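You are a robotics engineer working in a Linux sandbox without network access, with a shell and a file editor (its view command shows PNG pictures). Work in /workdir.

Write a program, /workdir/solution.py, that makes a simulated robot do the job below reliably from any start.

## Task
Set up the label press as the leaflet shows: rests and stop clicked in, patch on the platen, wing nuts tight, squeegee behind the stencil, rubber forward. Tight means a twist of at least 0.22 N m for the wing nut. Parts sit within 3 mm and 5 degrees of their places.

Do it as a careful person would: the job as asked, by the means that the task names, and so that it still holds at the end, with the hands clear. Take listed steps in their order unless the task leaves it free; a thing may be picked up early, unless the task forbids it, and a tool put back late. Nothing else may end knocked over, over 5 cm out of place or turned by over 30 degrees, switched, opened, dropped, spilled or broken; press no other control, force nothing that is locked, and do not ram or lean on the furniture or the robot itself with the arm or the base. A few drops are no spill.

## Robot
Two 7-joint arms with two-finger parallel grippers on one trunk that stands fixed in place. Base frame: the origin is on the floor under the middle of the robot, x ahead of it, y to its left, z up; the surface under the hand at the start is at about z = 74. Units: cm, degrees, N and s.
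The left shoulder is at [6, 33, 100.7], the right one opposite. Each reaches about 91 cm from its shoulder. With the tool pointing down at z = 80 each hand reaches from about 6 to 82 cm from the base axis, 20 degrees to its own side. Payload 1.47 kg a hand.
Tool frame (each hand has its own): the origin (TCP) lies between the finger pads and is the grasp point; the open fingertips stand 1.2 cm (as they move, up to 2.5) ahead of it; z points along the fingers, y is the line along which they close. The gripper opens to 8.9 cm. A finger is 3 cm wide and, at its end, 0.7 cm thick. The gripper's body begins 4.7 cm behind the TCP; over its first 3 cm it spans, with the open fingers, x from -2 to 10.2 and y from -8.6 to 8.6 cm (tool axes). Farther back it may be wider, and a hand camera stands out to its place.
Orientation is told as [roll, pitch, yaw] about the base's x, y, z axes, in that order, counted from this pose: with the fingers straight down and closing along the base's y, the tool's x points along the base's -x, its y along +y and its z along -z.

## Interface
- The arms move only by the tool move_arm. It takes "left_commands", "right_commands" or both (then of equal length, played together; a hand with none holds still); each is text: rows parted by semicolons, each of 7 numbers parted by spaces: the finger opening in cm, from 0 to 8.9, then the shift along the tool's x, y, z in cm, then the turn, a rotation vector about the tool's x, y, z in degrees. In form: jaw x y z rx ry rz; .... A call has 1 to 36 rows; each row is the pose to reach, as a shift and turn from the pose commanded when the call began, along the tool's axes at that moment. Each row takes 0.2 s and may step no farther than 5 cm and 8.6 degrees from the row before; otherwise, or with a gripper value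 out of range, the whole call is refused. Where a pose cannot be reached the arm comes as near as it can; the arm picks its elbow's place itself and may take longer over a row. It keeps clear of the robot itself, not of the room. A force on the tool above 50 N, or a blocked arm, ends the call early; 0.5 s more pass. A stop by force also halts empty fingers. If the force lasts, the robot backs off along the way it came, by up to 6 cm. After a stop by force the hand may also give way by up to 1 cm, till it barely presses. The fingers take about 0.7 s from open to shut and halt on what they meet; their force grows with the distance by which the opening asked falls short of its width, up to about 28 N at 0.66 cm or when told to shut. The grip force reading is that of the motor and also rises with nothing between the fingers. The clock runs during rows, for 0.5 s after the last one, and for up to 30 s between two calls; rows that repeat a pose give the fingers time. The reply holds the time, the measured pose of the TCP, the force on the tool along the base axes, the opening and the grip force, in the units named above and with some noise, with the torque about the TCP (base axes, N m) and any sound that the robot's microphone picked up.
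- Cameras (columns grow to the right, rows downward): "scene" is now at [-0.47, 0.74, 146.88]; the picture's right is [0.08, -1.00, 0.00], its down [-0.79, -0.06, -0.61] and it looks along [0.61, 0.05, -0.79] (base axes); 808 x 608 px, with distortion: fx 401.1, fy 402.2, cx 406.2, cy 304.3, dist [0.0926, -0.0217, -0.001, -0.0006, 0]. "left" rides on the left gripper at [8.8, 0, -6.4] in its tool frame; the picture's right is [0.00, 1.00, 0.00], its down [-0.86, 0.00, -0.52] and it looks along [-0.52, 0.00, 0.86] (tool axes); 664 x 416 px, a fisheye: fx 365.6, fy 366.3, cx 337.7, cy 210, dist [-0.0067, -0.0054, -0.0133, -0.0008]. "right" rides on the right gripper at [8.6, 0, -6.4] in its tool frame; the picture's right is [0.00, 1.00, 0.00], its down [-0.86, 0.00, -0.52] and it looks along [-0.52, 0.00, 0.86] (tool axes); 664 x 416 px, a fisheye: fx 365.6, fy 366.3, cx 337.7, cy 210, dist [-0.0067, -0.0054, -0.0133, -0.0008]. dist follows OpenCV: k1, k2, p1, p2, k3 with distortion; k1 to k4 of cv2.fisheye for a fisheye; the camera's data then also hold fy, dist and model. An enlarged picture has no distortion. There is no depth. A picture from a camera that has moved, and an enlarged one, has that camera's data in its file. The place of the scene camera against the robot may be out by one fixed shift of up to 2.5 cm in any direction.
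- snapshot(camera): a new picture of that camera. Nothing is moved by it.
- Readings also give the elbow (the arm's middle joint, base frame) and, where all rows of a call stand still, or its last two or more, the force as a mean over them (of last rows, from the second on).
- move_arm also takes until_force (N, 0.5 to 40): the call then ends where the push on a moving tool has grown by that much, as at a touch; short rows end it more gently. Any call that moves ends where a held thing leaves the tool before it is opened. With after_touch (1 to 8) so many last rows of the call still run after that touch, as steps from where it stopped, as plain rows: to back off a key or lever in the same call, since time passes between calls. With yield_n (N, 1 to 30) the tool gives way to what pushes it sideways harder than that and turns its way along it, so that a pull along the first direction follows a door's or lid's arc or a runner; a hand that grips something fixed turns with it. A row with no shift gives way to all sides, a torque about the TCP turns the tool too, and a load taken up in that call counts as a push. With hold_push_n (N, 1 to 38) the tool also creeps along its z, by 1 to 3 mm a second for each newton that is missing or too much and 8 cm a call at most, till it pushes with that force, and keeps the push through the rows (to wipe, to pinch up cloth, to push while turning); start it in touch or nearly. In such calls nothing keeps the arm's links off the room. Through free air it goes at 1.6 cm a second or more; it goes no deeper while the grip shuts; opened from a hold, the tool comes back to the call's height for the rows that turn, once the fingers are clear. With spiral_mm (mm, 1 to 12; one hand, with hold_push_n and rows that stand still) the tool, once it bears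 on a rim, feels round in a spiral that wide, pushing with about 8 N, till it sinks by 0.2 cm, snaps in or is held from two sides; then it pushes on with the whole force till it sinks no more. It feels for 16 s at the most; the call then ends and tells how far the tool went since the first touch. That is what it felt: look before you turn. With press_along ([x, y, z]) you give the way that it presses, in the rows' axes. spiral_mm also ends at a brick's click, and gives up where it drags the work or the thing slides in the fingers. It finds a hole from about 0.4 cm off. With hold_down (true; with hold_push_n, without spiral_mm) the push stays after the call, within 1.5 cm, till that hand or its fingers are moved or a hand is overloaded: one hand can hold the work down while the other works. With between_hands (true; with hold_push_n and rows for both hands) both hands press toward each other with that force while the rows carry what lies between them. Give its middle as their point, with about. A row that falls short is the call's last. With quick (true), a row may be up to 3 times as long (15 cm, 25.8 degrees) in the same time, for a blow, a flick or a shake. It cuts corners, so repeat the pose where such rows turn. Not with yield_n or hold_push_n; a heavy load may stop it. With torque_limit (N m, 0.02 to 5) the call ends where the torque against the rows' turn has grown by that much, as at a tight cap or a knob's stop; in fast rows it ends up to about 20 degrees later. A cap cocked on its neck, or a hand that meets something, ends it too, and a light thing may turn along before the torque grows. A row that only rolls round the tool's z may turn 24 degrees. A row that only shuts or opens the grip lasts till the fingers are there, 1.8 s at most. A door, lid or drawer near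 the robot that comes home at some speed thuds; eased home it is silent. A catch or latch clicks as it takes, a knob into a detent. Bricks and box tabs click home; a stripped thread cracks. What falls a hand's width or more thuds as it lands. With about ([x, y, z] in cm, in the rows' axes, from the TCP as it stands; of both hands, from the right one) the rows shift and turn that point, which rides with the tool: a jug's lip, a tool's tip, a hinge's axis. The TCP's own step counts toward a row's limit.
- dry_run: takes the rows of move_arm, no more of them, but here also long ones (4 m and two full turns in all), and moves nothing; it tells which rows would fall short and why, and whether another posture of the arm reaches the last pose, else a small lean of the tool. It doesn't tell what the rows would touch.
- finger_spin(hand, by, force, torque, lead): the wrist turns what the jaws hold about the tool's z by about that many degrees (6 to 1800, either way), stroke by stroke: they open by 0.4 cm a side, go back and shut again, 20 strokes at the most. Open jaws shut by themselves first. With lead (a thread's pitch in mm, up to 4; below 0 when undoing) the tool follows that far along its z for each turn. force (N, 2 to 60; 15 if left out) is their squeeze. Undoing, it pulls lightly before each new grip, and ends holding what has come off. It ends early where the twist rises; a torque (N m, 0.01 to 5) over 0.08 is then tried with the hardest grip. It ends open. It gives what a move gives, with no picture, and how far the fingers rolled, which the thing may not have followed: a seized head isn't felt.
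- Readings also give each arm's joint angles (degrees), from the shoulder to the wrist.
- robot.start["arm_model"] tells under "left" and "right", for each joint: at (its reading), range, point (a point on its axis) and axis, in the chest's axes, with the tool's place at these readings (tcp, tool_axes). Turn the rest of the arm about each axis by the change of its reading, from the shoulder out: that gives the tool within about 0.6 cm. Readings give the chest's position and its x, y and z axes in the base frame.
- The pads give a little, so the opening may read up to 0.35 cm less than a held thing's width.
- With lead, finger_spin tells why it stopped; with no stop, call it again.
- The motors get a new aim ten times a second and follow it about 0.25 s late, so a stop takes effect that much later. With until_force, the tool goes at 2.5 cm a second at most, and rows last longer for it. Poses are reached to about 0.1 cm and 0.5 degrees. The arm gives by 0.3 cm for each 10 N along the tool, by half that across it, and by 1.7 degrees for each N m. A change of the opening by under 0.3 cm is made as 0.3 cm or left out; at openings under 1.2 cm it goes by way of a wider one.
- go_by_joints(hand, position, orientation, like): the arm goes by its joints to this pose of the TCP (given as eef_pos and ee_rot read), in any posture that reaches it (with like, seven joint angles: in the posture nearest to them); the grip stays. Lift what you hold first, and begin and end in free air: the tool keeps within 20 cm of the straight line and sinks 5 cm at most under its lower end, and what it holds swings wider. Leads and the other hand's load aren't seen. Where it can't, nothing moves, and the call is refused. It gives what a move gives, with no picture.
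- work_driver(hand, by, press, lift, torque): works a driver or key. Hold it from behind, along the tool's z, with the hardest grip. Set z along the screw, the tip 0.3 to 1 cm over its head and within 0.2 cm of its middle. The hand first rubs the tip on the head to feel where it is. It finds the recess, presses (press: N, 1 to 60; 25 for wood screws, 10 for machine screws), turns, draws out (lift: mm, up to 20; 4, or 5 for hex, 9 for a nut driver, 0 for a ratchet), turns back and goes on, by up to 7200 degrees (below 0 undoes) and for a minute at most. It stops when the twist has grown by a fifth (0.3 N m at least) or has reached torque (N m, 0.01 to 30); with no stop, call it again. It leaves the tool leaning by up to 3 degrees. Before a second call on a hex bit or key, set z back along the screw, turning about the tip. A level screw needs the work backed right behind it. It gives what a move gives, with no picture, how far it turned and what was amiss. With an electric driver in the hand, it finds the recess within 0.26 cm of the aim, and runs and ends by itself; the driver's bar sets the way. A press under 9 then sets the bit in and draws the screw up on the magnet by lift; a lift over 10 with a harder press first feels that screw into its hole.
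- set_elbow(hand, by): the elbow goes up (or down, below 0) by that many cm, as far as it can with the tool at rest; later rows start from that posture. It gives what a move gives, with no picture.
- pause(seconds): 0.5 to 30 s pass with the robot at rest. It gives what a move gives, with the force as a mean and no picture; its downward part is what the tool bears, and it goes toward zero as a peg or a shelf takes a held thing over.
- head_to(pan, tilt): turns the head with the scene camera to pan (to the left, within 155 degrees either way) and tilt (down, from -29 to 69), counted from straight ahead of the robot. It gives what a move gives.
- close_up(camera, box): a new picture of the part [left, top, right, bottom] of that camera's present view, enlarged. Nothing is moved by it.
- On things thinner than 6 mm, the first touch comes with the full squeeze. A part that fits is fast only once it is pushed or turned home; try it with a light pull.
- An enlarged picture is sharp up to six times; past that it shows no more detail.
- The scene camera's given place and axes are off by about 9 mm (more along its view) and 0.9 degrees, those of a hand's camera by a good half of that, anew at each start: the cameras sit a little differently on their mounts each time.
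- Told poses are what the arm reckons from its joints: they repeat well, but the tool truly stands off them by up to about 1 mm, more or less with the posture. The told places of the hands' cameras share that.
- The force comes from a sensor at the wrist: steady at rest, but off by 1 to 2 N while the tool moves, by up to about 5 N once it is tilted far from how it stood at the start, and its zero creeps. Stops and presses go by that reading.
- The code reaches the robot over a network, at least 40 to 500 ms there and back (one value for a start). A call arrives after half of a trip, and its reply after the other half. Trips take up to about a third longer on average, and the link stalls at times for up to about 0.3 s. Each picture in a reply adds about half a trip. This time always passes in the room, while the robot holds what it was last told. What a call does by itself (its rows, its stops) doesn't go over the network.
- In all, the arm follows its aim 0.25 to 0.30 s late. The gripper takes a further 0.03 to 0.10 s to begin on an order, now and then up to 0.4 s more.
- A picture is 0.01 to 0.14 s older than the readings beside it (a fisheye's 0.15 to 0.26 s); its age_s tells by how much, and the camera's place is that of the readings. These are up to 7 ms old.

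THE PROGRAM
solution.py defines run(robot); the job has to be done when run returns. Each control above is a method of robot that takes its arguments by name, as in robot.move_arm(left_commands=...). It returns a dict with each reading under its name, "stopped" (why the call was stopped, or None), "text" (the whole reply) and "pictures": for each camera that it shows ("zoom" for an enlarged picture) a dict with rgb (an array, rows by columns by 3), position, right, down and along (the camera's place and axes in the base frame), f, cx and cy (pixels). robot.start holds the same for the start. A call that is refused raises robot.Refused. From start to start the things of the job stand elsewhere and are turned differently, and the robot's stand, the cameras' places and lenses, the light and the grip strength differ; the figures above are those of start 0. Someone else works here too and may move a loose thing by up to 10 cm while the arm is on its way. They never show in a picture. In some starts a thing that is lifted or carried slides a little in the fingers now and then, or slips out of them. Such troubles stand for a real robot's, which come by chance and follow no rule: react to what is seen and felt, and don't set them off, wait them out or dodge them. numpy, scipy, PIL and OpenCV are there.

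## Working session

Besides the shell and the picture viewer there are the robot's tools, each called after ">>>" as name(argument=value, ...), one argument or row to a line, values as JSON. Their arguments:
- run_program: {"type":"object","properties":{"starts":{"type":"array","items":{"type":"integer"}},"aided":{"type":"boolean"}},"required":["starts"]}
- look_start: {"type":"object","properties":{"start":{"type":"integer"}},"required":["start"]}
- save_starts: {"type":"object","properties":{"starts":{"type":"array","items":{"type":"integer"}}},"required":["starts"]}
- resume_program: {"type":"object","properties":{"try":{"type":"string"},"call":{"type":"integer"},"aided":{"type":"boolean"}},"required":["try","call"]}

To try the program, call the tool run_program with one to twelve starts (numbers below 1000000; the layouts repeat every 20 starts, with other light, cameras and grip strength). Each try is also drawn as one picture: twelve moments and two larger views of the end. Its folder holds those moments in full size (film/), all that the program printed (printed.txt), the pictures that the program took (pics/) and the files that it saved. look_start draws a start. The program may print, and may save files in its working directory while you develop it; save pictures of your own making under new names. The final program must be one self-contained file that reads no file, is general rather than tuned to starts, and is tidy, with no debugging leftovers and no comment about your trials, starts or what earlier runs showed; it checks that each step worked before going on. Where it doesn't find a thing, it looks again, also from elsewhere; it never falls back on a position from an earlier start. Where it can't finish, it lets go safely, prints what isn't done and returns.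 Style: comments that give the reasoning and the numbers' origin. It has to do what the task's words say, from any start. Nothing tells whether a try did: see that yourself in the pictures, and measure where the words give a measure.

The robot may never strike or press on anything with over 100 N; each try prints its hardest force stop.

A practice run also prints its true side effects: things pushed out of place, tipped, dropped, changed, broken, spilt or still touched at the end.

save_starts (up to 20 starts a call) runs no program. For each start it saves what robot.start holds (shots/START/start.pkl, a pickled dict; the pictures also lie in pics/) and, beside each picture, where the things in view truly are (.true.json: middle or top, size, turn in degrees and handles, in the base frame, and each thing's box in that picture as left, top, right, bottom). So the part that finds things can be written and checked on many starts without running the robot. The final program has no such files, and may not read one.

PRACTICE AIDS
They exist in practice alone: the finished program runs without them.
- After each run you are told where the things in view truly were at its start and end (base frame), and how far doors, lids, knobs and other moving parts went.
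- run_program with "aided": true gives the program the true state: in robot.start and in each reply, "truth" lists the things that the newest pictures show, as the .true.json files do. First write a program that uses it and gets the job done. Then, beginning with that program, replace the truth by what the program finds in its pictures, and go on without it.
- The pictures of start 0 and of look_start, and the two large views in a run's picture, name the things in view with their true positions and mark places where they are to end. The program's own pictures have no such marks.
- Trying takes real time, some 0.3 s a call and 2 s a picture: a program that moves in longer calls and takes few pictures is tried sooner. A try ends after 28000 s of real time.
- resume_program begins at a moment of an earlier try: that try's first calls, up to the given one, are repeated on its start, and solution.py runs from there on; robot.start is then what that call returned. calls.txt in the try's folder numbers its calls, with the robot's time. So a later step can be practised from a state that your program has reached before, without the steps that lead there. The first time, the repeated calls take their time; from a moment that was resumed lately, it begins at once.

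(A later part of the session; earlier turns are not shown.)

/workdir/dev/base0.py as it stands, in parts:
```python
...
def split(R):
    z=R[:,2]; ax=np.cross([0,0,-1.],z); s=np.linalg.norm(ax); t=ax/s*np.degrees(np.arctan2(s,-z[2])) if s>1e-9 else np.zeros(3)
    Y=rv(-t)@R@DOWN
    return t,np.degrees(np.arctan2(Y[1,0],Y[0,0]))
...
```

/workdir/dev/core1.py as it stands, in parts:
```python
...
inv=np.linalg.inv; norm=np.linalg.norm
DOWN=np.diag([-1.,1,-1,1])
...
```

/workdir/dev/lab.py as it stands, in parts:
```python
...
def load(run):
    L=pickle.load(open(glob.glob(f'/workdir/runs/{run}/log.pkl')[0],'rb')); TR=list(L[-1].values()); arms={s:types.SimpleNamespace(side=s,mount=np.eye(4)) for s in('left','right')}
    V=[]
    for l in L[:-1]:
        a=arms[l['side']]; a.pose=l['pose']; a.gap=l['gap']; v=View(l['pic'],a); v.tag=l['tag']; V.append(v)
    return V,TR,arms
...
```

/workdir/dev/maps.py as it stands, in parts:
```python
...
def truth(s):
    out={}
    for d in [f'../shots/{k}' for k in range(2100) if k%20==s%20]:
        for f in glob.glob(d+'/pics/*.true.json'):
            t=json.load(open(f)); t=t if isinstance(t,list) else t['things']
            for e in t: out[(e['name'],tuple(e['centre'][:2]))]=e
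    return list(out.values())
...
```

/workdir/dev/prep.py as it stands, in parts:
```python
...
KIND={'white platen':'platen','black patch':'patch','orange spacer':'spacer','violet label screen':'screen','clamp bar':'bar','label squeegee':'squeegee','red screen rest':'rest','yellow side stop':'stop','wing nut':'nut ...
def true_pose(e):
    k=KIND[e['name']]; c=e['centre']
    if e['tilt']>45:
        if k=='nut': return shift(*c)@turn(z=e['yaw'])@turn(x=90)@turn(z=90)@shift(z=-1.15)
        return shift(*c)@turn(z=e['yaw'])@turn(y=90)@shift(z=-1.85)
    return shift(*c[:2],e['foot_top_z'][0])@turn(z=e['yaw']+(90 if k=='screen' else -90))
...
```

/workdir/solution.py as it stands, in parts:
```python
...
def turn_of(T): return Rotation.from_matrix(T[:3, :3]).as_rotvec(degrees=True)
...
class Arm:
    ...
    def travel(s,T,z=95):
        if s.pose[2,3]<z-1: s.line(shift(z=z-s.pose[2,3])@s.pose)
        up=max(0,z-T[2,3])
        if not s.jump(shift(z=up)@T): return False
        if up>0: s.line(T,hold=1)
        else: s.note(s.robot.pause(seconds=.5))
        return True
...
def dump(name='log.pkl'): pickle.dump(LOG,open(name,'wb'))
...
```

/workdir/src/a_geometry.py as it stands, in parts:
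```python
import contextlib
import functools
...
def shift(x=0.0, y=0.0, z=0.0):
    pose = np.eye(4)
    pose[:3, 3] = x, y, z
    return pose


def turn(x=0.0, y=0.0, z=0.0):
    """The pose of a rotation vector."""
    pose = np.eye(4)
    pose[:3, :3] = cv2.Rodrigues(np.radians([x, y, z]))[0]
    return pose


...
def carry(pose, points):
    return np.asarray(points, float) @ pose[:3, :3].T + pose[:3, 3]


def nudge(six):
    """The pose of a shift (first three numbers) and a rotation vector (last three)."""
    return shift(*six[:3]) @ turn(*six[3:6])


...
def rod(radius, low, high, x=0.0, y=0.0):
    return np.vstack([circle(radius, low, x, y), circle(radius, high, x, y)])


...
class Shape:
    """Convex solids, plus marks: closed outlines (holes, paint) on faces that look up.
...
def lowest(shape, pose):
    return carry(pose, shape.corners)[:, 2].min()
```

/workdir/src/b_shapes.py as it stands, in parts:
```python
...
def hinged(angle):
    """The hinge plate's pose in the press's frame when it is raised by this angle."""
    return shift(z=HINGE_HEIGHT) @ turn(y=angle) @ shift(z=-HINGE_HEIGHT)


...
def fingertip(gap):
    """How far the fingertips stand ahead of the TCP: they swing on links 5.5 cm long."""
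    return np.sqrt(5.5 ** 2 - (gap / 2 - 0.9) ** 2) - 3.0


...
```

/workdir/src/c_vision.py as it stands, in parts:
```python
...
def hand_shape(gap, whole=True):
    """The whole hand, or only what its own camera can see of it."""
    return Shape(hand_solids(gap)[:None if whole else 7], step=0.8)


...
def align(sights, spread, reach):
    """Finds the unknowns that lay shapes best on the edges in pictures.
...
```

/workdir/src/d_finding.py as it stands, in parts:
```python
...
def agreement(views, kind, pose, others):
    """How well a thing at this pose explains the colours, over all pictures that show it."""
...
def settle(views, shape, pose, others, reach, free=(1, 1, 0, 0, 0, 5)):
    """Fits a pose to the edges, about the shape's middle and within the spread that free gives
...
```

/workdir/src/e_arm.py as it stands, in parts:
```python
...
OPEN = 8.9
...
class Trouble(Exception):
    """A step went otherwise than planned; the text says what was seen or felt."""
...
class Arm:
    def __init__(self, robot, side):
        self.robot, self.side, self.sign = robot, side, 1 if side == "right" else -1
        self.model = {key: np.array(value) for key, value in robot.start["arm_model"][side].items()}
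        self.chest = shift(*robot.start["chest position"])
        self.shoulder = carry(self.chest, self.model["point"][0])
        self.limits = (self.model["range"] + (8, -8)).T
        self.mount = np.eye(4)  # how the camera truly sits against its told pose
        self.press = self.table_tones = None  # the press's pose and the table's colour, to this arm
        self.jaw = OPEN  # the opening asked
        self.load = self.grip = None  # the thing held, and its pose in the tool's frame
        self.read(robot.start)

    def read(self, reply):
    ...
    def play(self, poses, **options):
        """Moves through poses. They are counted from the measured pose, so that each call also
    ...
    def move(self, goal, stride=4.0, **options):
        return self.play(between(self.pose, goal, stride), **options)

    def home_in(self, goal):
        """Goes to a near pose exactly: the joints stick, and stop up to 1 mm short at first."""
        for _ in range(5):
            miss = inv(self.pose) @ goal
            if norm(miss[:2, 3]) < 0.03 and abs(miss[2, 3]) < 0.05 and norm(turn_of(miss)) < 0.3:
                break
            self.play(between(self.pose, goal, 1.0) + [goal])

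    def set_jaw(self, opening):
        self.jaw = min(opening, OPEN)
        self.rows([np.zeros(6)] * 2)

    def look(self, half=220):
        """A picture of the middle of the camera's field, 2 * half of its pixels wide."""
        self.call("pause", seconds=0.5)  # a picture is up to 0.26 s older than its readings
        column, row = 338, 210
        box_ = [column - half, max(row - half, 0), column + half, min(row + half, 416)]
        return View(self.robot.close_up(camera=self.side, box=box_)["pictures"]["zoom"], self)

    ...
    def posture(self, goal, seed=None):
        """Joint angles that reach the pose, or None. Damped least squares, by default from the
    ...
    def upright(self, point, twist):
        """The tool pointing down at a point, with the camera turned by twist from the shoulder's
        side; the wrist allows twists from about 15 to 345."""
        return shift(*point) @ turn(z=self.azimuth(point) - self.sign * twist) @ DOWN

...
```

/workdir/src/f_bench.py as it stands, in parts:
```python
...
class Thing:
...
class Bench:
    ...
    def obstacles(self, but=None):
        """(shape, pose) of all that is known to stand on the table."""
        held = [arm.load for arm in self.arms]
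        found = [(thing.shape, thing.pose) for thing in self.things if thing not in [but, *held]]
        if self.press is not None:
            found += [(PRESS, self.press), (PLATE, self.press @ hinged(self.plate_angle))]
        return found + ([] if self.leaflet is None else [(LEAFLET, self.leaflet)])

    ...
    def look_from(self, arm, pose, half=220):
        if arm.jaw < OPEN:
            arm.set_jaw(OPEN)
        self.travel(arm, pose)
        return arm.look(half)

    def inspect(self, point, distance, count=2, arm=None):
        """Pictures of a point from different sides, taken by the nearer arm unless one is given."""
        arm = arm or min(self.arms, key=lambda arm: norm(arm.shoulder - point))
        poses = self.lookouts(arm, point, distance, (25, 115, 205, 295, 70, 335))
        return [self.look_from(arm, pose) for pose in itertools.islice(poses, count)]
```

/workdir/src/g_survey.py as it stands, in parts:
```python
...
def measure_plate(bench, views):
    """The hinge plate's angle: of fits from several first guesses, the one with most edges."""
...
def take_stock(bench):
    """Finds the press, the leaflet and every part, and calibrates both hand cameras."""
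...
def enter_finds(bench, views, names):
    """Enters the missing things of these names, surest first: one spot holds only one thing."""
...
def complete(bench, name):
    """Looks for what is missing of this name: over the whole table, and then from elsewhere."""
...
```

```bash
cd /workdir; cat > src/h_plan.py <<'E'


# ---------------------------------------------------------------------------------------------
# Choosing arm and grasp
# ---------------------------------------------------------------------------------------------

Grasp = collections.namedtuple("Grasp", "pose width cost")  # pose: the tool in the thing's frame
Plan = collections.namedtuple("Plan", "cost arm grasp goal")

ANY_YAW = range(0, 360, 30)
HOVER = 6.0  # how far over its grasp the hand takes its last look, and lifts the thing to

# Grasps from above: (width, the fingertips' place on the thing, yaws, cost). Yaw 0 closes along
# the thing's y. The tips stay 1.5 mm or more over what the thing stands on. The squeegee is held
# high, because the ribs on the fingers' backs have to stay over the screen's frame.
GRASPS = {
    "rest": [(1.8, (0, 0, 2.0), ANY_YAW, 0)],
    "stop": [(1.6, (0, 0, 2.6), ANY_YAW, 0)],
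    "platen": [(5.6, (0, y, 0.6), (90, 270), abs(y)) for y in (0, -2, 2)],
    "patch": [(5.2, (0, 0, 0.15), (90, 270), 0)],
    "spacer": [(2.4, (0, 0, 0.2), ANY_YAW, 0)],
    "screen": [(3.2, (7.8, 0, 0.45), (90, 270), 0), (2.2, (0, 8.9, 0.45), (0, 180), 1),
               (2.2, (-1, -8.9, 0.45), (0, 180), 1), (2.2, (-8.3, 0, 0.45), (90, 270), 2)],
    "bar": [(2.4, (0, y, 0.2), (90, 270), abs(y)) for y in (0, -2.5, 2.5)],
    "nut": [(4.16, (0, 0, 0.8), (0, 180), 0), (0.44, (0, 0, 1.35), (90, 270), 1.5)],
    "squeegee": [(4.2, (0, 0, 0.72), (90, 270), 0)],
}

# Grasps of a thing on its side, whose x then points down: (width, the fingertips' place, the
# fingers' slant from its axis). A pad is 3.2 cm wide; these places keep its one corner off the
# table as the thing lies, and its other corner off the ground once the thing is stood up.
SIDE_GRASPS = {
    "rest": [(1.8, (0.7, 0, 2.5), 90), (1.8, (0.0, 0, 2.3), 60), (1.8, (-0.6, 0, 1.8), 30)],
    "stop": [(1.6, (0.6, 0, 3.2), 90), (1.6, (-0.1, 0, 2.6), 60), (1.6, (-0.7, 0, 2.2), 30)],
    "nut": [(4.16, (0.72, 0, 1.7), 90)],
}


def is_upright(pose):
    return pose[2, 2] > 0.7


def grasps(name, pose):
    def tool(width, tips, yaw, slant=0):  # pads give by about 0.25 cm in the grip
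        return (shift(*tips) @ turn(y=-slant) @ turn(z=yaw) @ DOWN
                @ shift(z=-fingertip(max(width - 0.25, 0))))

    if not is_upright(pose):
        return [Grasp(tool(width, tips, yaw, slant), width, 0)
                for width, tips, slant in SIDE_GRASPS[name] for yaw in (0, 180)]
    found = [Grasp(tool(width, tips, yaw), width, cost)
             for width, tips, yaws, cost in GRASPS[name] for yaw in yaws]
    if name == "spacer":  # narrower than a pad, so the pad can stand aside from an obstacle
        found += [Grasp(grasp.pose @ shift(x=x), grasp.width, 1) for grasp in found for x in (-0.7, 0.7)]
    return found


def opening_at(bench, thing, tool, width):
    """The opening for fingers round a thing of this width, with the room to their sides; the
    widest that leaves as much room outside them as inside, or failing that the best."""
    def rate(spare):
        opening = round(min(width + 2 * spare, OPEN), 1)
        if bench.room(hand_shape(opening), tool, thing, 0.1) < 0.03:
            return -1, opening
        return min(spare, bench.room(hand_shape(opening), shift(z=0.6) @ tool, thing, 0.7)), opening

    best = rate(0.7)
    return best if best[0] > 0.5 else max(best, rate(0.45), rate(0.25))


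def effort(bench, arm, thing, tool, width, rise):
    """The cost of having the tool here, and rise above it: infinite without reach or room."""
    joints = arm.posture(tool)
    if joints is None or arm.posture(shift(z=rise) @ tool, joints) is None:
        return np.inf
    room, _ = opening_at(bench, thing, tool, width)
    if room < 0.1:
        return np.inf
    # A stretched elbow (joint 4 under 50 degrees) and a wrist near its limit leave no reserve.
    return (6 * (0.7 - room) + max(50 - joints[3], 0) / 15 + max(abs(joints[6]) - 140, 0) / 15
            + abs(joints[6]) / 1000)


def plan(bench, thing, pose, goals, rise):
    """The cheapest way to take a thing from the pose to one of the goals in one grasp, or None."""
    known = {}

    def cost(arm, tool, width, rise):
        key = (arm.side, width, rise, *tool.round(2).flat)
        if key not in known:
            known[key] = effort(bench, arm, thing, tool, width, rise)
        return known[key]

    best = Plan(np.inf, None, None, None)
    for grasp in sorted(grasps(thing.name, pose), key=lambda grasp: grasp.cost):
        for arm in bench.arms:
            if grasp.cost >= best.cost:
                break
            first = grasp.cost + cost(arm, pose @ grasp.pose, grasp.width, HOVER)
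            for goal in goals if first < best.cost else []:
                total = first + cost(arm, goal @ grasp.pose, grasp.width, rise)
                if total < best.cost:
                    best = Plan(total, arm, grasp, goal)
    return best if best.arm else None


def free_spots(bench, thing):
    """Places on the table with 4 cm of room all round the thing, each at least 10 cm from the
    ones before, nearest first. The table's edge isn't known, so none lies nearer to the robot
    than the things on it do."""
    reach = thing.shape.radius + 4
    disc = Shape([rod(reach, 0.1, 3)], step=2)
    nearest = min(carry(pose, shape.corners)[:, 0].min() for shape, pose in bench.obstacles())
    spots = [np.array([x, y, bench.level]) for x in np.arange(nearest + reach - 3, 70, 2.5)
             for y in np.arange(-45, 46, 2.5)]
    taken = []
    for spot in sorted(spots, key=lambda spot: norm(spot - (40, 0, bench.level))):
        if (all(norm(spot - other) >= 10 for other in taken)
                and bench.room(disc, shift(*spot), thing, 0.05) > 0):
            taken.append(spot)
            yield shift(*spot)


# A nut tips onto its foot from up to 45 degrees, so it may be let go leaning by 27, on its rim;
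# the hand that took it from above then slants by only 63 degrees and stays off the table.
LEANING = shift(x=0.9) @ turn(y=27) @ shift(x=-0.9)


def plan_stopover(bench, thing, goals, rise):
    """A first move to a free spot, after which the goal can be reached: to stand a nut up, to
    turn a thing round for another grasp, or to pass it to the other arm. Returns the plan and
    the pose in which the thing will rest."""
    release = resting = UPRIGHT
    if not is_upright(thing.pose):
        if thing.name == "nut":
            release = LEANING
        else:
            release = resting = KINDS[thing.name].restings[1][0]
    for final in (True, False):
        for spot in itertools.islice(free_spots(bench, thing), 8):
            options = []
            for yaw in range(0, 360, 45):
                place = spot @ turn(z=yaw)
                first = plan(bench, thing, thing.pose, [place @ release], 4.0)
                second = first and plan(bench, thing, place @ resting, goals, rise)
                if second or (first and not final and release is LEANING):
                    options.append((first.cost + (second.cost if second else 0), yaw, first))
            if options:
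                _, yaw, first = min(options)
                return first, spot @ turn(z=yaw) @ resting
    raise Trouble(f"no grasp brings the {thing.name} to its place")
E
sed -i 's/^import contextlib/import collections\nimport contextlib/' src/a_geometry.py
cat > dev/t8.py <<'E'
from prep import *
class FakeRobot:
    start=pickle.load(open('/workdir/shots/0/start.pkl','rb'))
def goals_of(b):
    P=b.press; any_=lambda x,y,z:[P@shift(x,y,z)@turn(z=a) for a in ANY_YAW]; two=lambda x,z:[P@shift(x,0,z)@turn(z=a) for a in (0,180)]
    return ([('stop',any_(*YELLOW_SOCKET,.6),3.2)]+[('rest',any_(*s,.6),3.2) for s in RED_SOCKETS]+[('platen',two(-15.1,1.8),3.3),('patch',two(-15.1,3.8),3)]
      +[('spacer',any_(*s,3.5),7) for s in STUDS]+[('screen',[P@shift(-11.95,0,4.3)],6.2),('bar',two(-4,6.1),4.4)]+[('nut',any_(*s,7.1),3.4) for s in STUDS]+[('squeegee',[P@shift(-9.2,0,4.45)],4.7)])
def world(s):
    T=truth(s); b=Bench(FakeRobot); piv=[e for e in T if 'pivot' in e][0]['pivot']; b.press=shift(*piv[:2],74); b.plate_angle=0
    l=[e for e in T if 'leaf' in e['name']]
    b.leaflet=shift(*l[0]['centre'][:2],74)@turn(z=l[0]['yaw']+90)@shift(x=-9.65) if l else b.press@shift(10,-8)
    for e in T:
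        if e['name'] in KIND:
            p=true_pose(e)
            if e['name']=='wing nut' and e['tilt']>45 and p[2,0]>0: p=p@turn(z=180)
            if not any(t.name==KIND[e['name']] and norm(t.pose[:3,3]-p[:3,3])<1 for t in b.things): b.things.append(Thing(KIND[e['name']],p))
    return b
def desc(p,th):
    a=p.arm; A=th.pose@p.grasp.pose; B=p.goal@p.grasp.pose
    return f"{a.side[0]}{p.cost:.1f}"+(f"/{np.degrees(np.arccos(-A[2,2])):.0f}/{np.degrees(np.arccos(-B[2,2])):.0f}" if min(A[2,2],B[2,2])>-.99 or max(A[2,2],B[2,2])>-.99 else '')
if __name__=='__main__':
  for s in range(int(sys.argv[1]),int(sys.argv[2])):
    b=world(s); t=time.time(); out=[]
    for n,G,rise in goals_of(b):
        th=[x for x in b.things if x.name==n and not x.placed][0]; txt=n[:3]+':'
        for _ in range(3):
            p=plan(b,th,th.pose,G,rise) if n!='nut' or is_upright(th.pose) else None
            if p: txt+=desc(p,th); th.pose=p.goal; th.placed=True; break
            try: p,r=plan_stopover(b,th,G,rise)
            except Trouble: txt+='FAIL'; th.pose=G[0]; th.placed=True; break
            txt+=desc(p,th)+f'@{r[0,3]:.0f},{r[1,3]:.0f}>'; th.pose=r
        out.append(txt)
    print(s,' '.join(out),round(time.time()-t),flush=True)
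E
cd dev; (timeout 550 python t8.py 0 10 > /tmp/a.txt 2>&1 & timeout 550 python t8.py 10 20 > /tmp/b.txt 2>&1; wait); cat /tmp/a.txt /tmp/b.txt
```

```text
0 sto:r0.0 res:r0.0 res:r0.0 pla:l0.1 pat:r0.1 spa:r0.0 spa:r0.0@41,-5>l0.0 scr:l0.1 bar:l0.1 nut:l0.0 nut:l0.0 squ:r2.8 13
1 sto:r0.0 res:r0.0 res:r0.0 pla:l0.1 pat:r0.1 spa:l0.0 spa:l0.0 scr:l0.1 bar:l0.1 nut:r0.2/0/63@62,-28>r0.1 nut:l0.1 squ:r2.8 5
2 sto:r0.0 res:r0.0 res:r0.0 pla:l0.1 pat:r0.1 spa:r0.0 spa:l0.0 scr:l0.1 bar:l0.1 nut:r1.4 nut:l2.6/0/63@44,-10>r0.0 squ:l2.8 5
3 sto:r0.0 res:l0.0 res:r0.0 pla:l0.1 pat:r0.1 spa:r0.0 spa:l0.0 scr:l0.1 bar:l0.1 nut:r0.2/0/63@39,25>l0.0 nut:r0.0 squ:r2.9 5
4 sto:r0.0 res:r0.0 res:r0.0 pla:l0.1 pat:r0.1 spa:r0.0 spa:r1.0 scr:l0.1 bar:r0.1 nut:r0.0 nut:r0.0 squ:l2.8 4
5 sto:r0.0 res:r0.0 res:r0.0 pla:l0.1 pat:r0.1 spa:l1.5 spa:l0.0 scr:l0.1 bar:r0.1 nut:r0.2/0/63@39,25>l0.0 nut:r0.0 squ:l2.8 6
6 sto:r0.0 res:r0.0 res:r0.0 pla:l0.1 pat:r0.1 spa:r0.0 spa:l0.0 scr:l0.1 bar:r0.1 nut:r0.0 nut:r0.2/0/63@39,-15>r0.0 squ:l2.8 5
7 sto:r0.0 res:r0.0 res:r0.0 pla:r0.0 pat:r0.1 spa:r1.1 spa:l0.0 scr:l0.1 bar:r0.1 nut:l2.0 nut:l0.2/0/63@41,-15>r0.0 squ:r2.8 5
8 sto:r0.0 res:r0.0 res:r0.0 pla:l0.4 pat:r0.1 spa:r0.0 spa:r0.0 scr:l0.1 bar:r0.1 nut:r1.5 nut:r0.0 squ:r2.8 3
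9 sto:r0.0 res:r0.0 res:r0.0 pla:l0.1 pat:r0.1 spa:FAIL spa:r0.0 scr:l0.2 bar:r0.1 nut:r3.2/0/63@46,-15>r0.0 nut:r0.0 squ:l2.8 144
10 sto:l0.0 res:r0.0 res:r0.0 pla:l0.1 pat:l0.1 spa:l0.0 spa:l0.0 scr:l0.1 bar:r0.1 nut:l1.5/0/63@40,-5>l0.1 nut:FAIL squ:r2.7 17
11 sto:r0.0 res:r0.0 res:r0.0 pla:r0.1 pat:r0.1 spa:r0.2 spa:r0.1 scr:l0.1 bar:r0.1 nut:r0.6 nut:r0.2/0/63@41,20>l0.0 squ:l2.8 5
12 sto:r0.0 res:r0.0 res:r0.0 pla:r1.5 pat:r0.1 spa:r0.0 spa:r0.0 scr:l0.2 bar:l0.1 nut:r0.2/0/63@41,15>l0.0 nut:r0.0 squ:l2.8 6
13 sto:r0.0 res:r0.0 res:r0.0 pla:l0.1 pat:r0.1 spa:r0.0 spa:l0.0 scr:l0.1 bar:r0.1 nut:l0.1/0/63@44,-15>r0.0 nut:l1.0/0/63@44,-15>r0.0 squ:l2.8 6
14 sto:r0.0 res:r0.0 res:r0.0 pla:r0.1 pat:FAIL spa:r0.0 spa:r0.0 scr:l0.2 bar:r0.1 nut:r0.0 nut:r0.0 squ:r2.8 15
15 sto:r0.0 res:r0.0 res:r0.0 pla:l0.1 pat:r0.1 spa:r0.0 spa:l0.0 scr:l0.1 bar:r0.1 nut:r0.0 nut:r0.0 squ:r2.8 3
16 sto:r0.0 res:r0.0 res:r0.0 pla:l0.1 pat:r0.1 spa:r0.0 spa:r0.1 scr:l0.1 bar:l1.6 nut:r0.0 nut:r0.1/0/63@42,-10>r0.0 squ:r2.8 4
17 sto:r0.0 res:FAIL res:r0.0 pla:l0.1 pat:r0.1 spa:r0.0 spa:r0.0 scr:l0.7 bar:r0.1 nut:r0.0 nut:r1.8/0/63@40,20>r0.0 squ:l2.8 146
18 sto:r0.0 res:r0.0 res:r0.0 pla:l0.1 pat:r0.1 spa:r1.3 spa:r0.0 scr:l0.2 bar:r0.1 nut:l0.0 nut:r0.0 squ:l2.8 3
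19 sto:r0.0 res:r0.0 res:r0.0 pla:r0.1 pat:r0.1 spa:r0.0 spa:r0.0 scr:l0.1 bar:r0.1 nut:r0.0 nut:r0.0 squ:l2.8 3
```

```bash
cd /workdir/dev; cat > /tmp/x.py <<'E'
import sys; sys.path.insert(0,'/workdir/dev')
from t8 import *
b=world(9); a=b.arms[0]
for z in (76.6,82.6,90):
    for r in np.arange(66,76,.5):
        q=a.posture(a.upright((6+r,-33,z),100))
        if q is None: break
        last=q
    print(z,r-.5,last.round())
for s,n in ((9,'spacer'),(10,'nut'),(14,'patch'),(17,'rest')):
    b=world(s)
    for th in b.things:
        if th.name==n:
            print(s,n,th.pose[:3,3],th.pose[:3,2],th.pose[:3,0])
            for g in grasps(n,th.pose)[:6]:
                T=th.pose@g.pose; print('  ',[x.posture(T) is not None for x in b.arms],opening_at(b,th,T,g.width),round(lowest(hand_shape(round(g.width+1.4,1)),T)-74,2))
E
python /tmp/x.py
```

```text
76.6 72.5 [  0.  77.  -0.  27.   0.  76. -80.]
82.6 72.0 [  0.  69.  -0.  32.   0.  79. -80.]
90 71.0 [  0.  66.  -0.  26.   0.  88. -80.]
9 spacer [ 74.6 -22.   74. ] [0. 0. 1.] [1. 0. 0.]
   [True, False] (-1, 3.8) 0.29
   [True, False] (-1, 3.8) 0.29
   [True, False] (-1, 3.8) 0.29
   [True, False] (-1, 3.8) 0.29
   [True, False] (-1, 3.8) 0.29
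   [True, False] (-1, 3.8) 0.29
9 spacer [ 43.9 -42.5  74. ] [0. 0. 1.] [ 0.96 -0.28  0.  ]
   [True, False] (0.7, 3.8) 0.29
   [True, False] (0.7, 3.8) 0.29
   [True, False] (0.7, 3.8) 0.29
   [True, False] (0.7, 3.8) 0.29
   [True, False] (0.7, 3.8) 0.29
   [True, False] (0.7, 3.8) 0.29
10 nut [41.03 -5.4  74.9 ] [-0.9  -0.44  0.  ] [-0.  0. -1.]
   [True, True] (0.7, 5.6) 0.42
   [True, True] (0.7, 5.6) 0.42
10 nut [48.26 -2.36 74.9 ] [0.99 0.14 0.  ] [ 0. -0. -1.]
   [True, True] (np.float64(0.05903563519134192), 4.7) 0.42
   [True, True] (np.float64(0.05903563519134192), 4.7) 0.42
14 patch [ 30.5 -37.9  75.6] [0. 0. 1.] [-1.   -0.02  0.  ]
   [False, False] (0.7, 6.6) 2.07
   [False, False] (0.7, 6.6) 2.07
17 rest [ 58.48 -20.12  74.9 ] [0.98 0.17 0.  ] [ 0.  0. -1.]
   [True, False] (0.7, 3.2) 0.24
   [True, False] (0.7, 3.2) 0.24
   [True, False] (0.7, 3.2) 0.26
   [True, False] (0.7, 3.2) 0.26
   [False, False] (-1, 3.2) 0.26
   [False, False] (-1, 3.2) -3.58
17 rest [ 62.7 -31.7  74.8] [0. 0. 1.] [-0.97  0.26  0.  ]
   [True, False] (0.7, 3.2) 2.84
   [True, False] (0.7, 3.2) 2.84
   [True, False] (0.7, 3.2) 2.84
   [True, False] (0.7, 3.2) 2.84
   [True, False] (0.7, 3.2) 2.84
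   [True, False] (0.7, 3.2) 2.84
```

```bash
cd /workdir/dev; cat > /tmp/x.py <<'E'
import sys; sys.path.insert(0,'/workdir/dev')
from t8 import *
b=world(9); a=b.arms[0]
for z in (76.6,82.6,90):
    for r in np.arange(34,12,-1):
        q=a.posture(a.upright((6+r,-33,z),100))
        if q is None: break
        last=q
    print(z,r+1,last.round())
E
python /tmp/x.py
```

```text
76.6 26 [  0. -12.  -0. 171.   0.  21. -80.]
82.6 20 [ 57. -93. -68. 173. -69.  96. -30.]
90 19 [  0. -62.  -0. 172.  -0.  70. -80.]
```

```bash
cd /workdir; python - <<'E'
s=open('src/e_arm.py').read()
s=s.replace('(self.model["range"] + (8, -8)).T','(self.model["range"] + (4, -4)).T')
open('src/e_arm.py','w').write(s)
s=open('src/h_plan.py').read()
a=s.index("# Grasps of a thing on its side"); b=s.index("def is_upright")
s=s[:a]+'''# Grasps of a thing on its side, whose x then points down: (width, the fingertips' place, yaws,
# the fingers' slant from its axis). A pad is 3.2 cm wide; these places keep its one corner off
# the table as the thing lies, and its other corner off the ground once the thing is stood up.
# Grasps along the thing's axis only serve to fetch it out of a tight spot.
ACROSS, ALONG = (0, 180), (90, 270)
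SIDE_GRASPS = {
    "rest": [(1.8, (0.7, 0, 2.5), ACROSS, 90), (1.8, (0.0, 0, 2.35), ACROSS, 60),
             (1.8, (-0.6, 0, 1.8), ACROSS, 30), (3.7, (0.7, 0, 1.85), ALONG, 90)],
    "stop": [(1.6, (0.6, 0, 3.2), ACROSS, 90), (1.6, (-0.1, 0, 2.6), ACROSS, 60),
             (1.6, (-0.7, 0, 2.2), ACROSS, 30), (5.2, (0.6, 0, 2.6), ALONG, 90)],
    "nut": [(4.16, (0.72, 0, 1.7), ACROSS, 90), (2.3, (0.72, 0, 1.15), ALONG, 90)],
}


'''+s[b:]
a=s.index("    if not is_upright(pose):\n        return [Grasp"); b=s.index("def opening_at")
s=s[:a]+'''    if not is_upright(pose):
        return [Grasp(tool(width, tips, yaw, slant), width, 0)
                for width, tips, yaws, slant in SIDE_GRASPS[name] for yaw in yaws]
    found = [Grasp(tool(width, tips, yaw), width, cost)
             for width, tips, yaws, cost in GRASPS[name] for yaw in yaws]
    if name == "spacer":  # narrower than a pad, so the pad can stand aside from an obstacle
        found += [Grasp(grasp.pose @ shift(x=x), grasp.width, 1) for grasp in found for x in (-0.7, 0.7)]
    # Leaning by 12 degrees, over a corner of the pads, gains 5 cm of reach.
    for grasp, side in itertools.product(list(found), (-1, 1)):
        corner = shift(1.5 * side, 0, fingertip(grasp.width))
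        found.append(Grasp(grasp.pose @ corner @ turn(y=-12 * side) @ inv(corner), grasp.width,
                           grasp.cost + 5))
    return found


'''+s[b:]
a=s.index("def plan_stopover")
s=s[:a]+'''def plan_stopover(bench, thing, goals, rise):
    """A first move to a free spot: to stand a nut up, to turn a thing round for another grasp,
    or to pass it to the other arm. A spot from which one grasp leads to the goal comes first.
    Returns the plan, and the pose in which the thing will rest."""
    as_it_is = UPRIGHT if is_upright(thing.pose) else KINDS[thing.name].restings[1][0]
    ways = [(as_it_is, as_it_is, True)]  # how it is let go, how it rests, whether it is the last stop
    if thing.name == "nut" and not is_upright(thing.pose):
        ways = [(LEANING, UPRIGHT, True), (LEANING, UPRIGHT, False), (as_it_is, as_it_is, False)]
    spots = list(itertools.islice(free_spots(bench, thing), 8))
    for (release, resting, last), spot in itertools.product(ways, spots):
        options = []
        for place in (spot @ turn(z=yaw) for yaw in range(0, 360, 45)):
            first = plan(bench, thing, thing.pose, [place @ release], 4.0)
            second = first and plan(bench, thing, place @ resting, goals, rise) if last else first
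            if second:
                options.append((first.cost + second.cost, first, place @ resting))
        if options:
            return min(options, key=lambda option: option[0])[1:]
    raise Trouble(f"no grasp brings the {thing.name} to its place")
'''
open('src/h_plan.py','w').write(s)
s=open('dev/t8.py').read()
s=s.replace("else b.press@shift(10,-8)","else b.press@{0:shift(10.3,-11.2)@turn(z=-6),1:shift(11.3,-10.4)@turn(z=-10),9:shift(13.3,7.8),17:shift(7.6,-9.8)@turn(z=-9)}.get(s,shift(13,0))").replace(",.6),3.2)",",1.),2.8)").replace("for s in range(int(sys.argv[1]),int(sys.argv[2]))","for s in map(int,sys.argv[1:])")
open('dev/t8.py','w').write(s)
E
cd dev; (timeout 550 python t8.py 0 9 10 > /tmp/a.txt 2>&1 & timeout 550 python t8.py 14 17 1 > /tmp/b.txt 2>&1; wait); cat /tmp/a.txt /tmp/b.txt
```

```text
0 sto:r0.0 res:r0.0 res:r0.0 pla:l0.1 pat:r0.1 spa:r0.0 spa:r5.4/12/12 scr:l0.1 bar:l0.1 nut:l0.0 nut:l0.0 squ:r2.8 7
9 sto:r0.0 res:r0.0 res:r0.0 pla:l0.1 pat:r0.1 spa:r0.0 spa:r0.0 scr:l0.2 bar:r0.1 nut:r3.5/0/63@46,-15>r0.0 nut:r0.0 squ:l2.8 6
10 sto:l0.0 res:r0.0 res:r0.0 pla:l0.1 pat:l0.1 spa:l0.0 spa:l0.0 scr:l0.1 bar:r0.1 nut:l1.5/0/63@40,-5>l0.1 nut:l0.0@39,-6>l1.5/0/63@40,-5>r0.0 squ:r2.7 36
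14 sto:r0.0 res:r0.0 res:r0.0 pla:r0.1 pat:r0.1 spa:r0.0 spa:r0.0 scr:l0.2 bar:r0.1 nut:r0.0 nut:r0.0 squ:r2.8 3
17 sto:r0.0 res:r0.0@35,21>l0.0/30/60 res:r0.0 pla:l0.1 pat:r0.1 spa:r0.0 spa:r0.0 scr:l0.7 bar:r0.1 nut:r0.0 nut:r2.2/0/63@40,20>r0.0 squ:l2.8 27
1 sto:r0.0 res:r0.0 res:r0.0 pla:l0.1 pat:r0.1 spa:l0.0 spa:l0.0 scr:l0.1 bar:l0.1 nut:r0.2/0/63@62,-28>r0.1 nut:l0.1 squ:r2.8 6
```

```bash
cd /workdir; cat > src/i_handling.py <<'E'


# ---------------------------------------------------------------------------------------------
# Picking up and putting down
# ---------------------------------------------------------------------------------------------

def frame_for(thing):
    """Half the width, in the camera's pixels, of a picture that holds the thing at close range."""
    return 272 if thing.shape.radius > 6 else 200


def review(bench, thing):
    """Finds a loose thing afresh in close pictures from two sides, or seeks it elsewhere."""
    views = bench.inspect(thing.middle, 21 + thing.shape.radius)
    bench.things.remove(thing)
    enter_finds(bench, views, [thing.name])
    complete(bench, thing.name)
    return [other for other in bench.things if other.name == thing.name][-1]


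def confirm(bench, thing, view):
    """Corrects a thing's pose by a picture; fails if it doesn't show about where it should."""
    others = bench.obstacles(thing)
    pose, share = settle([view], thing.shape, thing.pose, others, 0.2)
    if 0.7 * agreement([view], KINDS[thing.name], pose, others) + 0.3 * share < 0.45:
        raise Trouble(f"the {thing.name} is not where it was")
    thing.pose = pose


def rise(arm, height, stride=1.0):
    return arm.move(shift(z=height) @ arm.pose, stride)


def pick(bench, thing, arm, grasp):
    view = bench.look_from(arm, shift(z=HOVER) @ thing.pose @ grasp.pose, frame_for(thing))
    confirm(bench, thing, view)
    tool = thing.pose @ grasp.pose
    arm.set_jaw(opening_at(bench, thing, tool, grasp.width)[1])
    arm.home_in(shift(z=3) @ tool)
    if arm.move(tool, 0.3, until_force=4):
        raise Trouble(f"the fingers met something on their way round the {thing.name}")
    arm.home_in(tool)
    arm.set_jaw(0)
    if not -0.55 < arm.gap - grasp.width < 0.25:
        raise Trouble(f"the fingers shut to {arm.gap} cm on the {thing.name}")
    arm.load, arm.grip, arm.width = thing, inv(grasp.pose), arm.gap
    rise(arm, 1.5, 0.3)
    rise(arm, HOVER - 1.5)
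    check_load(arm)


def check_load(arm):
    if arm.gap < arm.width - 0.3:
        raise Trouble(f"the {arm.load.name} slipped out of the fingers")


def measure_grip(bench, arm, view):
    """Where the held thing truly sits in the fingers."""
    pads = shift(z=fingertip(arm.gap) - 0.6)

    def grip(step):
        return pads @ nudge(step) @ inv(pads) @ arm.grip

    sight = view, arm.load.shape, lambda step: inv(view.camera) @ view.hand @ grip(step), []
    step, share = align([sight], [0.2, 0.05, 0.05, 1.5, 2, 0.7], 0.2)
    arm.grip = grip(step)
    return share


def measure_press(bench, arm, view):
    """Where the press lies to this arm in this posture: tool poses are off by up to 1 mm."""
    plate = hinged(bench.plate_angle)
    others = [(thing.shape, thing.pose) for thing in bench.things if thing.placed]
    others += [(arm.load.shape, view.hand @ arm.grip)] if arm.load else []
    back, middle = inv(view.camera), arm.press @ shift(x=-10)

    def press(step):
        return middle @ shift(*step[:2]) @ turn(z=step[2]) @ shift(x=10)

    step, share = align([(view, PRESS, lambda step: back @ press(step), others + [(PLATE, arm.press @ plate)]),
                         (view, PLATE, lambda step: back @ press(step) @ plate, others)],
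                        [0.1, 0.1, 0.2], 0.12)
    return press(step)


def lower(arm, goal, beyond=0.4):
    """Lowers the load till it meets something; returns how far over the goal it then is."""
    arm.move(shift(z=-beyond) @ goal @ inv(arm.grip), 0.15, until_force=4)
    return (arm.pose @ arm.grip)[2, 3] - goal[2, 3]


def let_go(bench, arm, pose):
    """Opens the fingers as far as there is room, and draws them up off the thing."""
    thing, arm.load = arm.load, None
    thing.pose = pose
    arm.set_jaw(opening_at(bench, thing, arm.pose, arm.width + 0.2)[1])
    rise(arm, HOVER)


def fetch(bench, name, goals, height):
    """Picks up a thing of this name in a grasp that suits one of the goals, by way of stopovers
    where need be. Returns the arm and that goal."""
    thing = min((thing for thing in bench.things if thing.name == name and not thing.placed),
                key=lambda thing: (not is_upright(thing.pose), norm(thing.middle - goals[0][:3, 3])))
    for _ in range(4):
        thing = review(bench, thing)
        direct = plan(bench, thing, thing.pose, goals, height, last=True)
        if direct:
            pick(bench, thing, direct.arm, direct.grasp)
            return direct.arm, direct.goal
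        (_, arm, grasp, goal), resting = plan_stopover(bench, thing, goals, height)
        pick(bench, thing, arm, grasp)
        bench.travel(arm, shift(z=4) @ goal @ grasp.pose)
        check_load(arm)
        arm.move(shift(z=1) @ goal @ grasp.pose, 1.0)
        lower(arm, goal, 0.0)
        let_go(bench, arm, resting)
    raise Trouble(f"the {name} would not come to lie fit for its grasp")
E
python - <<'E'
s=open('/workdir/src/h_plan.py').read()
s=s.replace('''def plan(bench, thing, pose, goals, rise):
    """The cheapest way to take a thing from the pose to one of the goals in one grasp, or None."""
    known = {}
''','''def plan(bench, thing, pose, goals, rise, last):
    """The cheapest way to take a thing from the pose to one of the goals in one grasp, or None.
    In its last grasp a nut has to be held by its wing tips and from straight above, to be turned."""
    options, known = sorted(grasps(thing.name, pose), key=lambda grasp: grasp.cost), {}
    if last and thing.name == "nut":
        options = [grasp for grasp in options if grasp.cost == 0 and is_upright(pose)]
''').replace("    for grasp in sorted(grasps(thing.name, pose), key=lambda grasp: grasp.cost):\n        for arm","    for grasp in options:\n        for arm")
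s=s.replace("[place @ release], 4.0)","[place @ release], 4.0, False)").replace("place @ resting, goals, rise) if last","place @ resting, goals, rise, True) if last")
open('/workdir/src/h_plan.py','w').write(s)
s=open('/workdir/src/e_arm.py').read()
s=s.replace("        self.load = self.grip = None  # the thing held, and its pose in the tool's frame\n","        self.load = self.grip = self.width = None  # what it holds, its pose in the tool, the gap\n")
open('/workdir/src/e_arm.py','w').write(s)
s=open('/workdir/dev/t8.py').read()
s=s.replace("plan(b,th,th.pose,G,rise) if n!='nut' or is_upright(th.pose) else None","plan(b,th,th.pose,G,rise,True)")
open('/workdir/dev/t8.py','w').write(s)
E
cat > dev/hooks.py <<'E'


# ===== dev hooks =====
import sys, pickle, time, traceback
np.set_printoptions(precision=2, suppress=True, linewidth=220)
_LOG = None; _N = [0]; _VIEWS = []; _TRUTH = {}; _B = [None]
_KIND={'white platen':'platen','black patch':'patch','orange spacer':'spacer','violet label screen':'screen','clamp bar':'bar','label squeegee':'squeegee','red screen rest':'rest','yellow side stop':'stop','wing nut':'nut','stop holder':'holder','patch rest':'patch rest'}
def log(*a):
    print(*a, file=_LOG, flush=True)
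def _rel(p):
    b=_B[0]
    return carry(inv(b.press), p) if b is not None and b.press is not None else p
class _Robot:
    def __init__(s, r): s._r=r; s.start=r.start; s.Refused=r.Refused
    def __getattr__(s, name):
        f=getattr(s._r, name)
        def g(**kw):
            _N[0]+=1
            try: r=f(**kw)
            except s.Refused as e: log('  #%d REFUSED'%_N[0], name, e); raise
            if name=='close_up':
                s.truth=r.get('truth',[]); return r
            side=kw.get('hand') or ('left' if 'left_commands' in kw else 'right' if 'right_commands' in kw else None)
            if side is None: return r
            opts={k:v for k,v in kw.items() if not k.endswith('commands') and k not in('hand','position','orientation','like')}
            rows=kw.get(side+'_commands','').split(';')
            extra={k:v for k,v in r.items() if not k.startswith(('left_','right_','chest','head')) and k not in('stopped','text','time_s','pictures','truth') and v}
            log('  #%d'%_N[0], '%.0fs'%r['time_s'], name[:4], side[0], len(rows), 'jaw',rows[0].split()[:1], opts or '', _rel(np.array(r[side+'_eef_pos'])), r[side+'_ee_rot'], 'F',r[side+'_contact_force'],'M',r[side+'_wrist_torque'],'gap',r[side+'_finger_gap'], 'q357',np.array(r[side+'_joint angles'])[[2,4,6]].round(), 'STOP '+str(r['stopped']) if r['stopped'] else '', extra or '')
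            return r
        return g
_init=Bench.__init__
def _i(s, robot): _init(s, robot); _B[0]=s
Bench.__init__=_i
_look=Arm.look
def _l(s, half=220):
    v=_look(s, half); v.n=_N[0]; v.truth=s.robot.truth; b=_B[0]
    _VIEWS.append(dict(n=v.n, side=s.side, pose=s.pose.copy(), gap=s.gap, mount=s.mount.copy(), tones=s.table_tones, press=s.press, truth=v.truth, told=v.told, f=v.focal, centre=v.centre, grip=s.grip if s.load else None, load=s.load.name if s.load else None,
        bench=dict(level=b.level, press=b.press, leaflet=b.leaflet, plate=b.plate_angle, things=[(t.name,t.pose.copy(),t.placed) for t in b.things])))
    pickle.dump(_VIEWS, open('views.pkl','wb')); log('  #%d picture'%v.n, s.side[0]); return v
Arm.look=_l
def _true(view, name, pose):
    c=carry(pose, SHAPES[name].middle); e=[e for e in view.truth if _KIND.get(e['name'])==name]
    if not e: return ''
    e=min(e, key=lambda e: norm(c-e['centre'])); return 'vs truth %s tilt %s'%(c-e['centre'], e['tilt'])
def _six(T): return np.r_[T[:3,3], turn_of(T)]
def _wrap(name, after=None, before=None):
    f=globals()[name]
    def g(*a, **k):
        x=before(*a, **k) if before else None
        r=f(*a, **k)
        if after: after(x, r, *a, **k)
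        return r
    globals()[name]=g
_wrap('finds', lambda x,r,b,views,name: log(' finds',name,[(round(float(s),2),*_rel(carry(T,SHAPES[name].middle)).round(1).tolist(),'up' if is_upright(T) else 'side') for s,T in r[:4]], _true(views[-1],name,r[0][1]) if r else ''))
_wrap('calibrate', lambda x,r,b,arm,v: log(' calib',arm.side,_six(arm.mount),_six(arm.press)))
_wrap('measure_plate', lambda x,r,b,v: log(' plate',b.plate_angle))
_wrap('confirm', lambda x,r,b,t,v: log(' confirm',t.name,_six(inv(x)@t.pose),_true(v,t.name,t.pose),'score %.2f'%(0.7*agreement([v],KINDS[t.name],t.pose,b.obstacles(t))+.3*settle([v],t.shape,t.pose,b.obstacles(t),.03)[1])), lambda b,t,v: t.pose.copy())
_wrap('measure_grip', lambda x,r,b,arm,v,*a: log(' grip',arm.load.name,_six(arm.grip@inv(x)),'moved mid',carry(arm.grip,arm.load.shape.middle)-carry(x,arm.load.shape.middle),r,_true(v,arm.load.name,v.hand@arm.grip)), lambda b,arm,v,*a: arm.grip.copy())
_wrap('measure_press', lambda x,r,b,arm,v: log(' press',_six(inv(x)@r),'abs',r[:3,3]), lambda b,arm,v: arm.press.copy())
_wrap('pick', None, lambda b,t,arm,g: log('PICK',t.name,arm.side,'cost',g.cost,'width',g.width,_rel(t.middle)))
_wrap('lower', lambda x,r,*a,**k: log(' lower left %.2f'%r))
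_tinit=Trouble.__init__
def _ti(s,*a): _tinit(s,*a); log('TROUBLE',*a)
Trouble.__init__=_ti
_run=run
def run(robot):
    global _LOG
    _LOG=open('log.txt','w'); t=time.process_time()
    try: _run(_Robot(robot))
    except Exception: log(traceback.format_exc()); print(traceback.format_exc()[-300:])
    log('cpu %.0f'%(time.process_time()-t))
E
cat > dev/build.sh <<'E'
#!/bin/bash
# build.sh            -> final solution;  build.sh dev [extra.py] -> with logging hooks
cd /workdir
if [ "$1" = dev ]; then cat src/*.py $2 dev/hooks.py > solution.py; else cat src/*.py > solution.py; fi
python -m pyflakes solution.py 2>/dev/null | head; python -c "import solution" && wc -l solution.py
E
chmod +x dev/build.sh
cat > dev/x1.py <<'E'


def fold(bench):
    def tool(angle, yaw, off=0.0):
        return (bench.press @ shift(*carry(hinged(angle), (-4.6, 0, PLATE_TOP + off))) @ shift(x=0.6)
                @ turn(z=yaw) @ DOWN @ shift(z=-fingertip(0)))
    a0=bench.plate_angle
    arm,yaw=max(itertools.product(bench.arms,(90,270)),key=lambda o: -1 if o[0].posture(tool(a0,o[1],1)) is None else o[0].posture(tool(a0,o[1],1))[3])
    bench.travel(arm, shift(z=5)@tool(a0,yaw,1))
    arm.set_jaw(0)
    arm.move(tool(a0,yaw,1),1.0,until_force=4)
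    arm.move(tool(a0,yaw,0),.2,until_force=4)
    for lo in np.arange(a0-10,-12,-10):
        lo=max(lo,-2)
        arm.play([tool(a,yaw) for a in np.linspace(lo+8,lo,5)]+[tool(lo,yaw)]*2,until_force=25)
        v=arm.look(); measure_plate(bench,[v])
    rise(arm,7); v=arm.look(); measure_plate(bench,[v]); bench.plate_angle=0

def fit(bench,name,local,entry):
    arm,goal=fetch(bench,name,[bench.press@g for g in local],entry+2)
    g=inv(bench.press)@goal
    measure_grip(bench,arm,arm.look(frame_for(arm.load)))
    bench.travel(arm,shift(z=entry+2)@goal@inv(arm.grip)); check_load(arm)
    v=arm.look(frame_for(arm.load)); measure_grip(bench,arm,v); goal=measure_press(bench,arm,v)@g
    arm.home_in(shift(z=entry+.4)@goal@inv(arm.grip))
    left=lower(arm,goal)
    return arm,goal,left

def run(robot):
    bench=Bench(robot); take_stock(bench); fold(bench)
    anyy=lambda x,y,z:[shift(x,y,z)@turn(z=a) for a in ANY_YAW]; two=lambda x,z:[shift(x,0,z)@turn(z=a) for a in (0,180)]
    for name,s in (('stop',YELLOW_SOCKET),('rest',RED_SOCKETS[0]),('rest',RED_SOCKETS[1])):
        arm,goal,left=fit(bench,name,anyy(*s,1.0),.8); goal=shift(z=-.4)@goal
        for k in range(3): lower(arm,goal,.2)
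        t=arm.load; let_go(bench,arm,goal); t.placed=True
        top=t.shape.corners[:,2].max()
        T=arm.pose.copy(); T[:3,3]=carry(goal,(0,0,top+fingertip(0)))
        arm.set_jaw(0); arm.home_in(shift(z=1.5)@T)
        arm.move(T,.15,until_force=4)
        for k in range(4): arm.move(shift(z=-.3)@arm.pose,.1,until_force=10); log('   tip over final top %.2f'%(arm.pose[2,3]-T[2,3]))
        rise(arm,6); arm.set_jaw(OPEN); v=arm.look(); log(_true(v,name,goal))
    for name,G,entry in [('platen',two(-15.1,1.8),1.3),('patch',two(-15.1,3.8),.2)]+[('spacer',anyy(*s,3.5),5) for s in STUDS]+[('screen',[shift(-11.95,0,4.3)],4.2),('bar',two(-4,6.1),2.4),('squeegee',[shift(-9.2,0,4.45)],2.7)]:
        arm,goal,left=fit(bench,name,G,entry)
        if left>.25:
            arm.rows([np.zeros(6)]*3,hold_push_n=8,spiral_mm=4); log(arm.reply['text'][-400:])
            d=arm.pose@arm.grip; goal[:2,3]=d[:2,3]; left=lower(arm,goal)
        t=arm.load; let_go(bench,arm,goal); t.placed=True
        arm.set_jaw(OPEN); v=arm.look(272); log(_true(v,name,goal))
E
dev/build.sh dev dev/x1.py
```

```text
1431 solution.py
```

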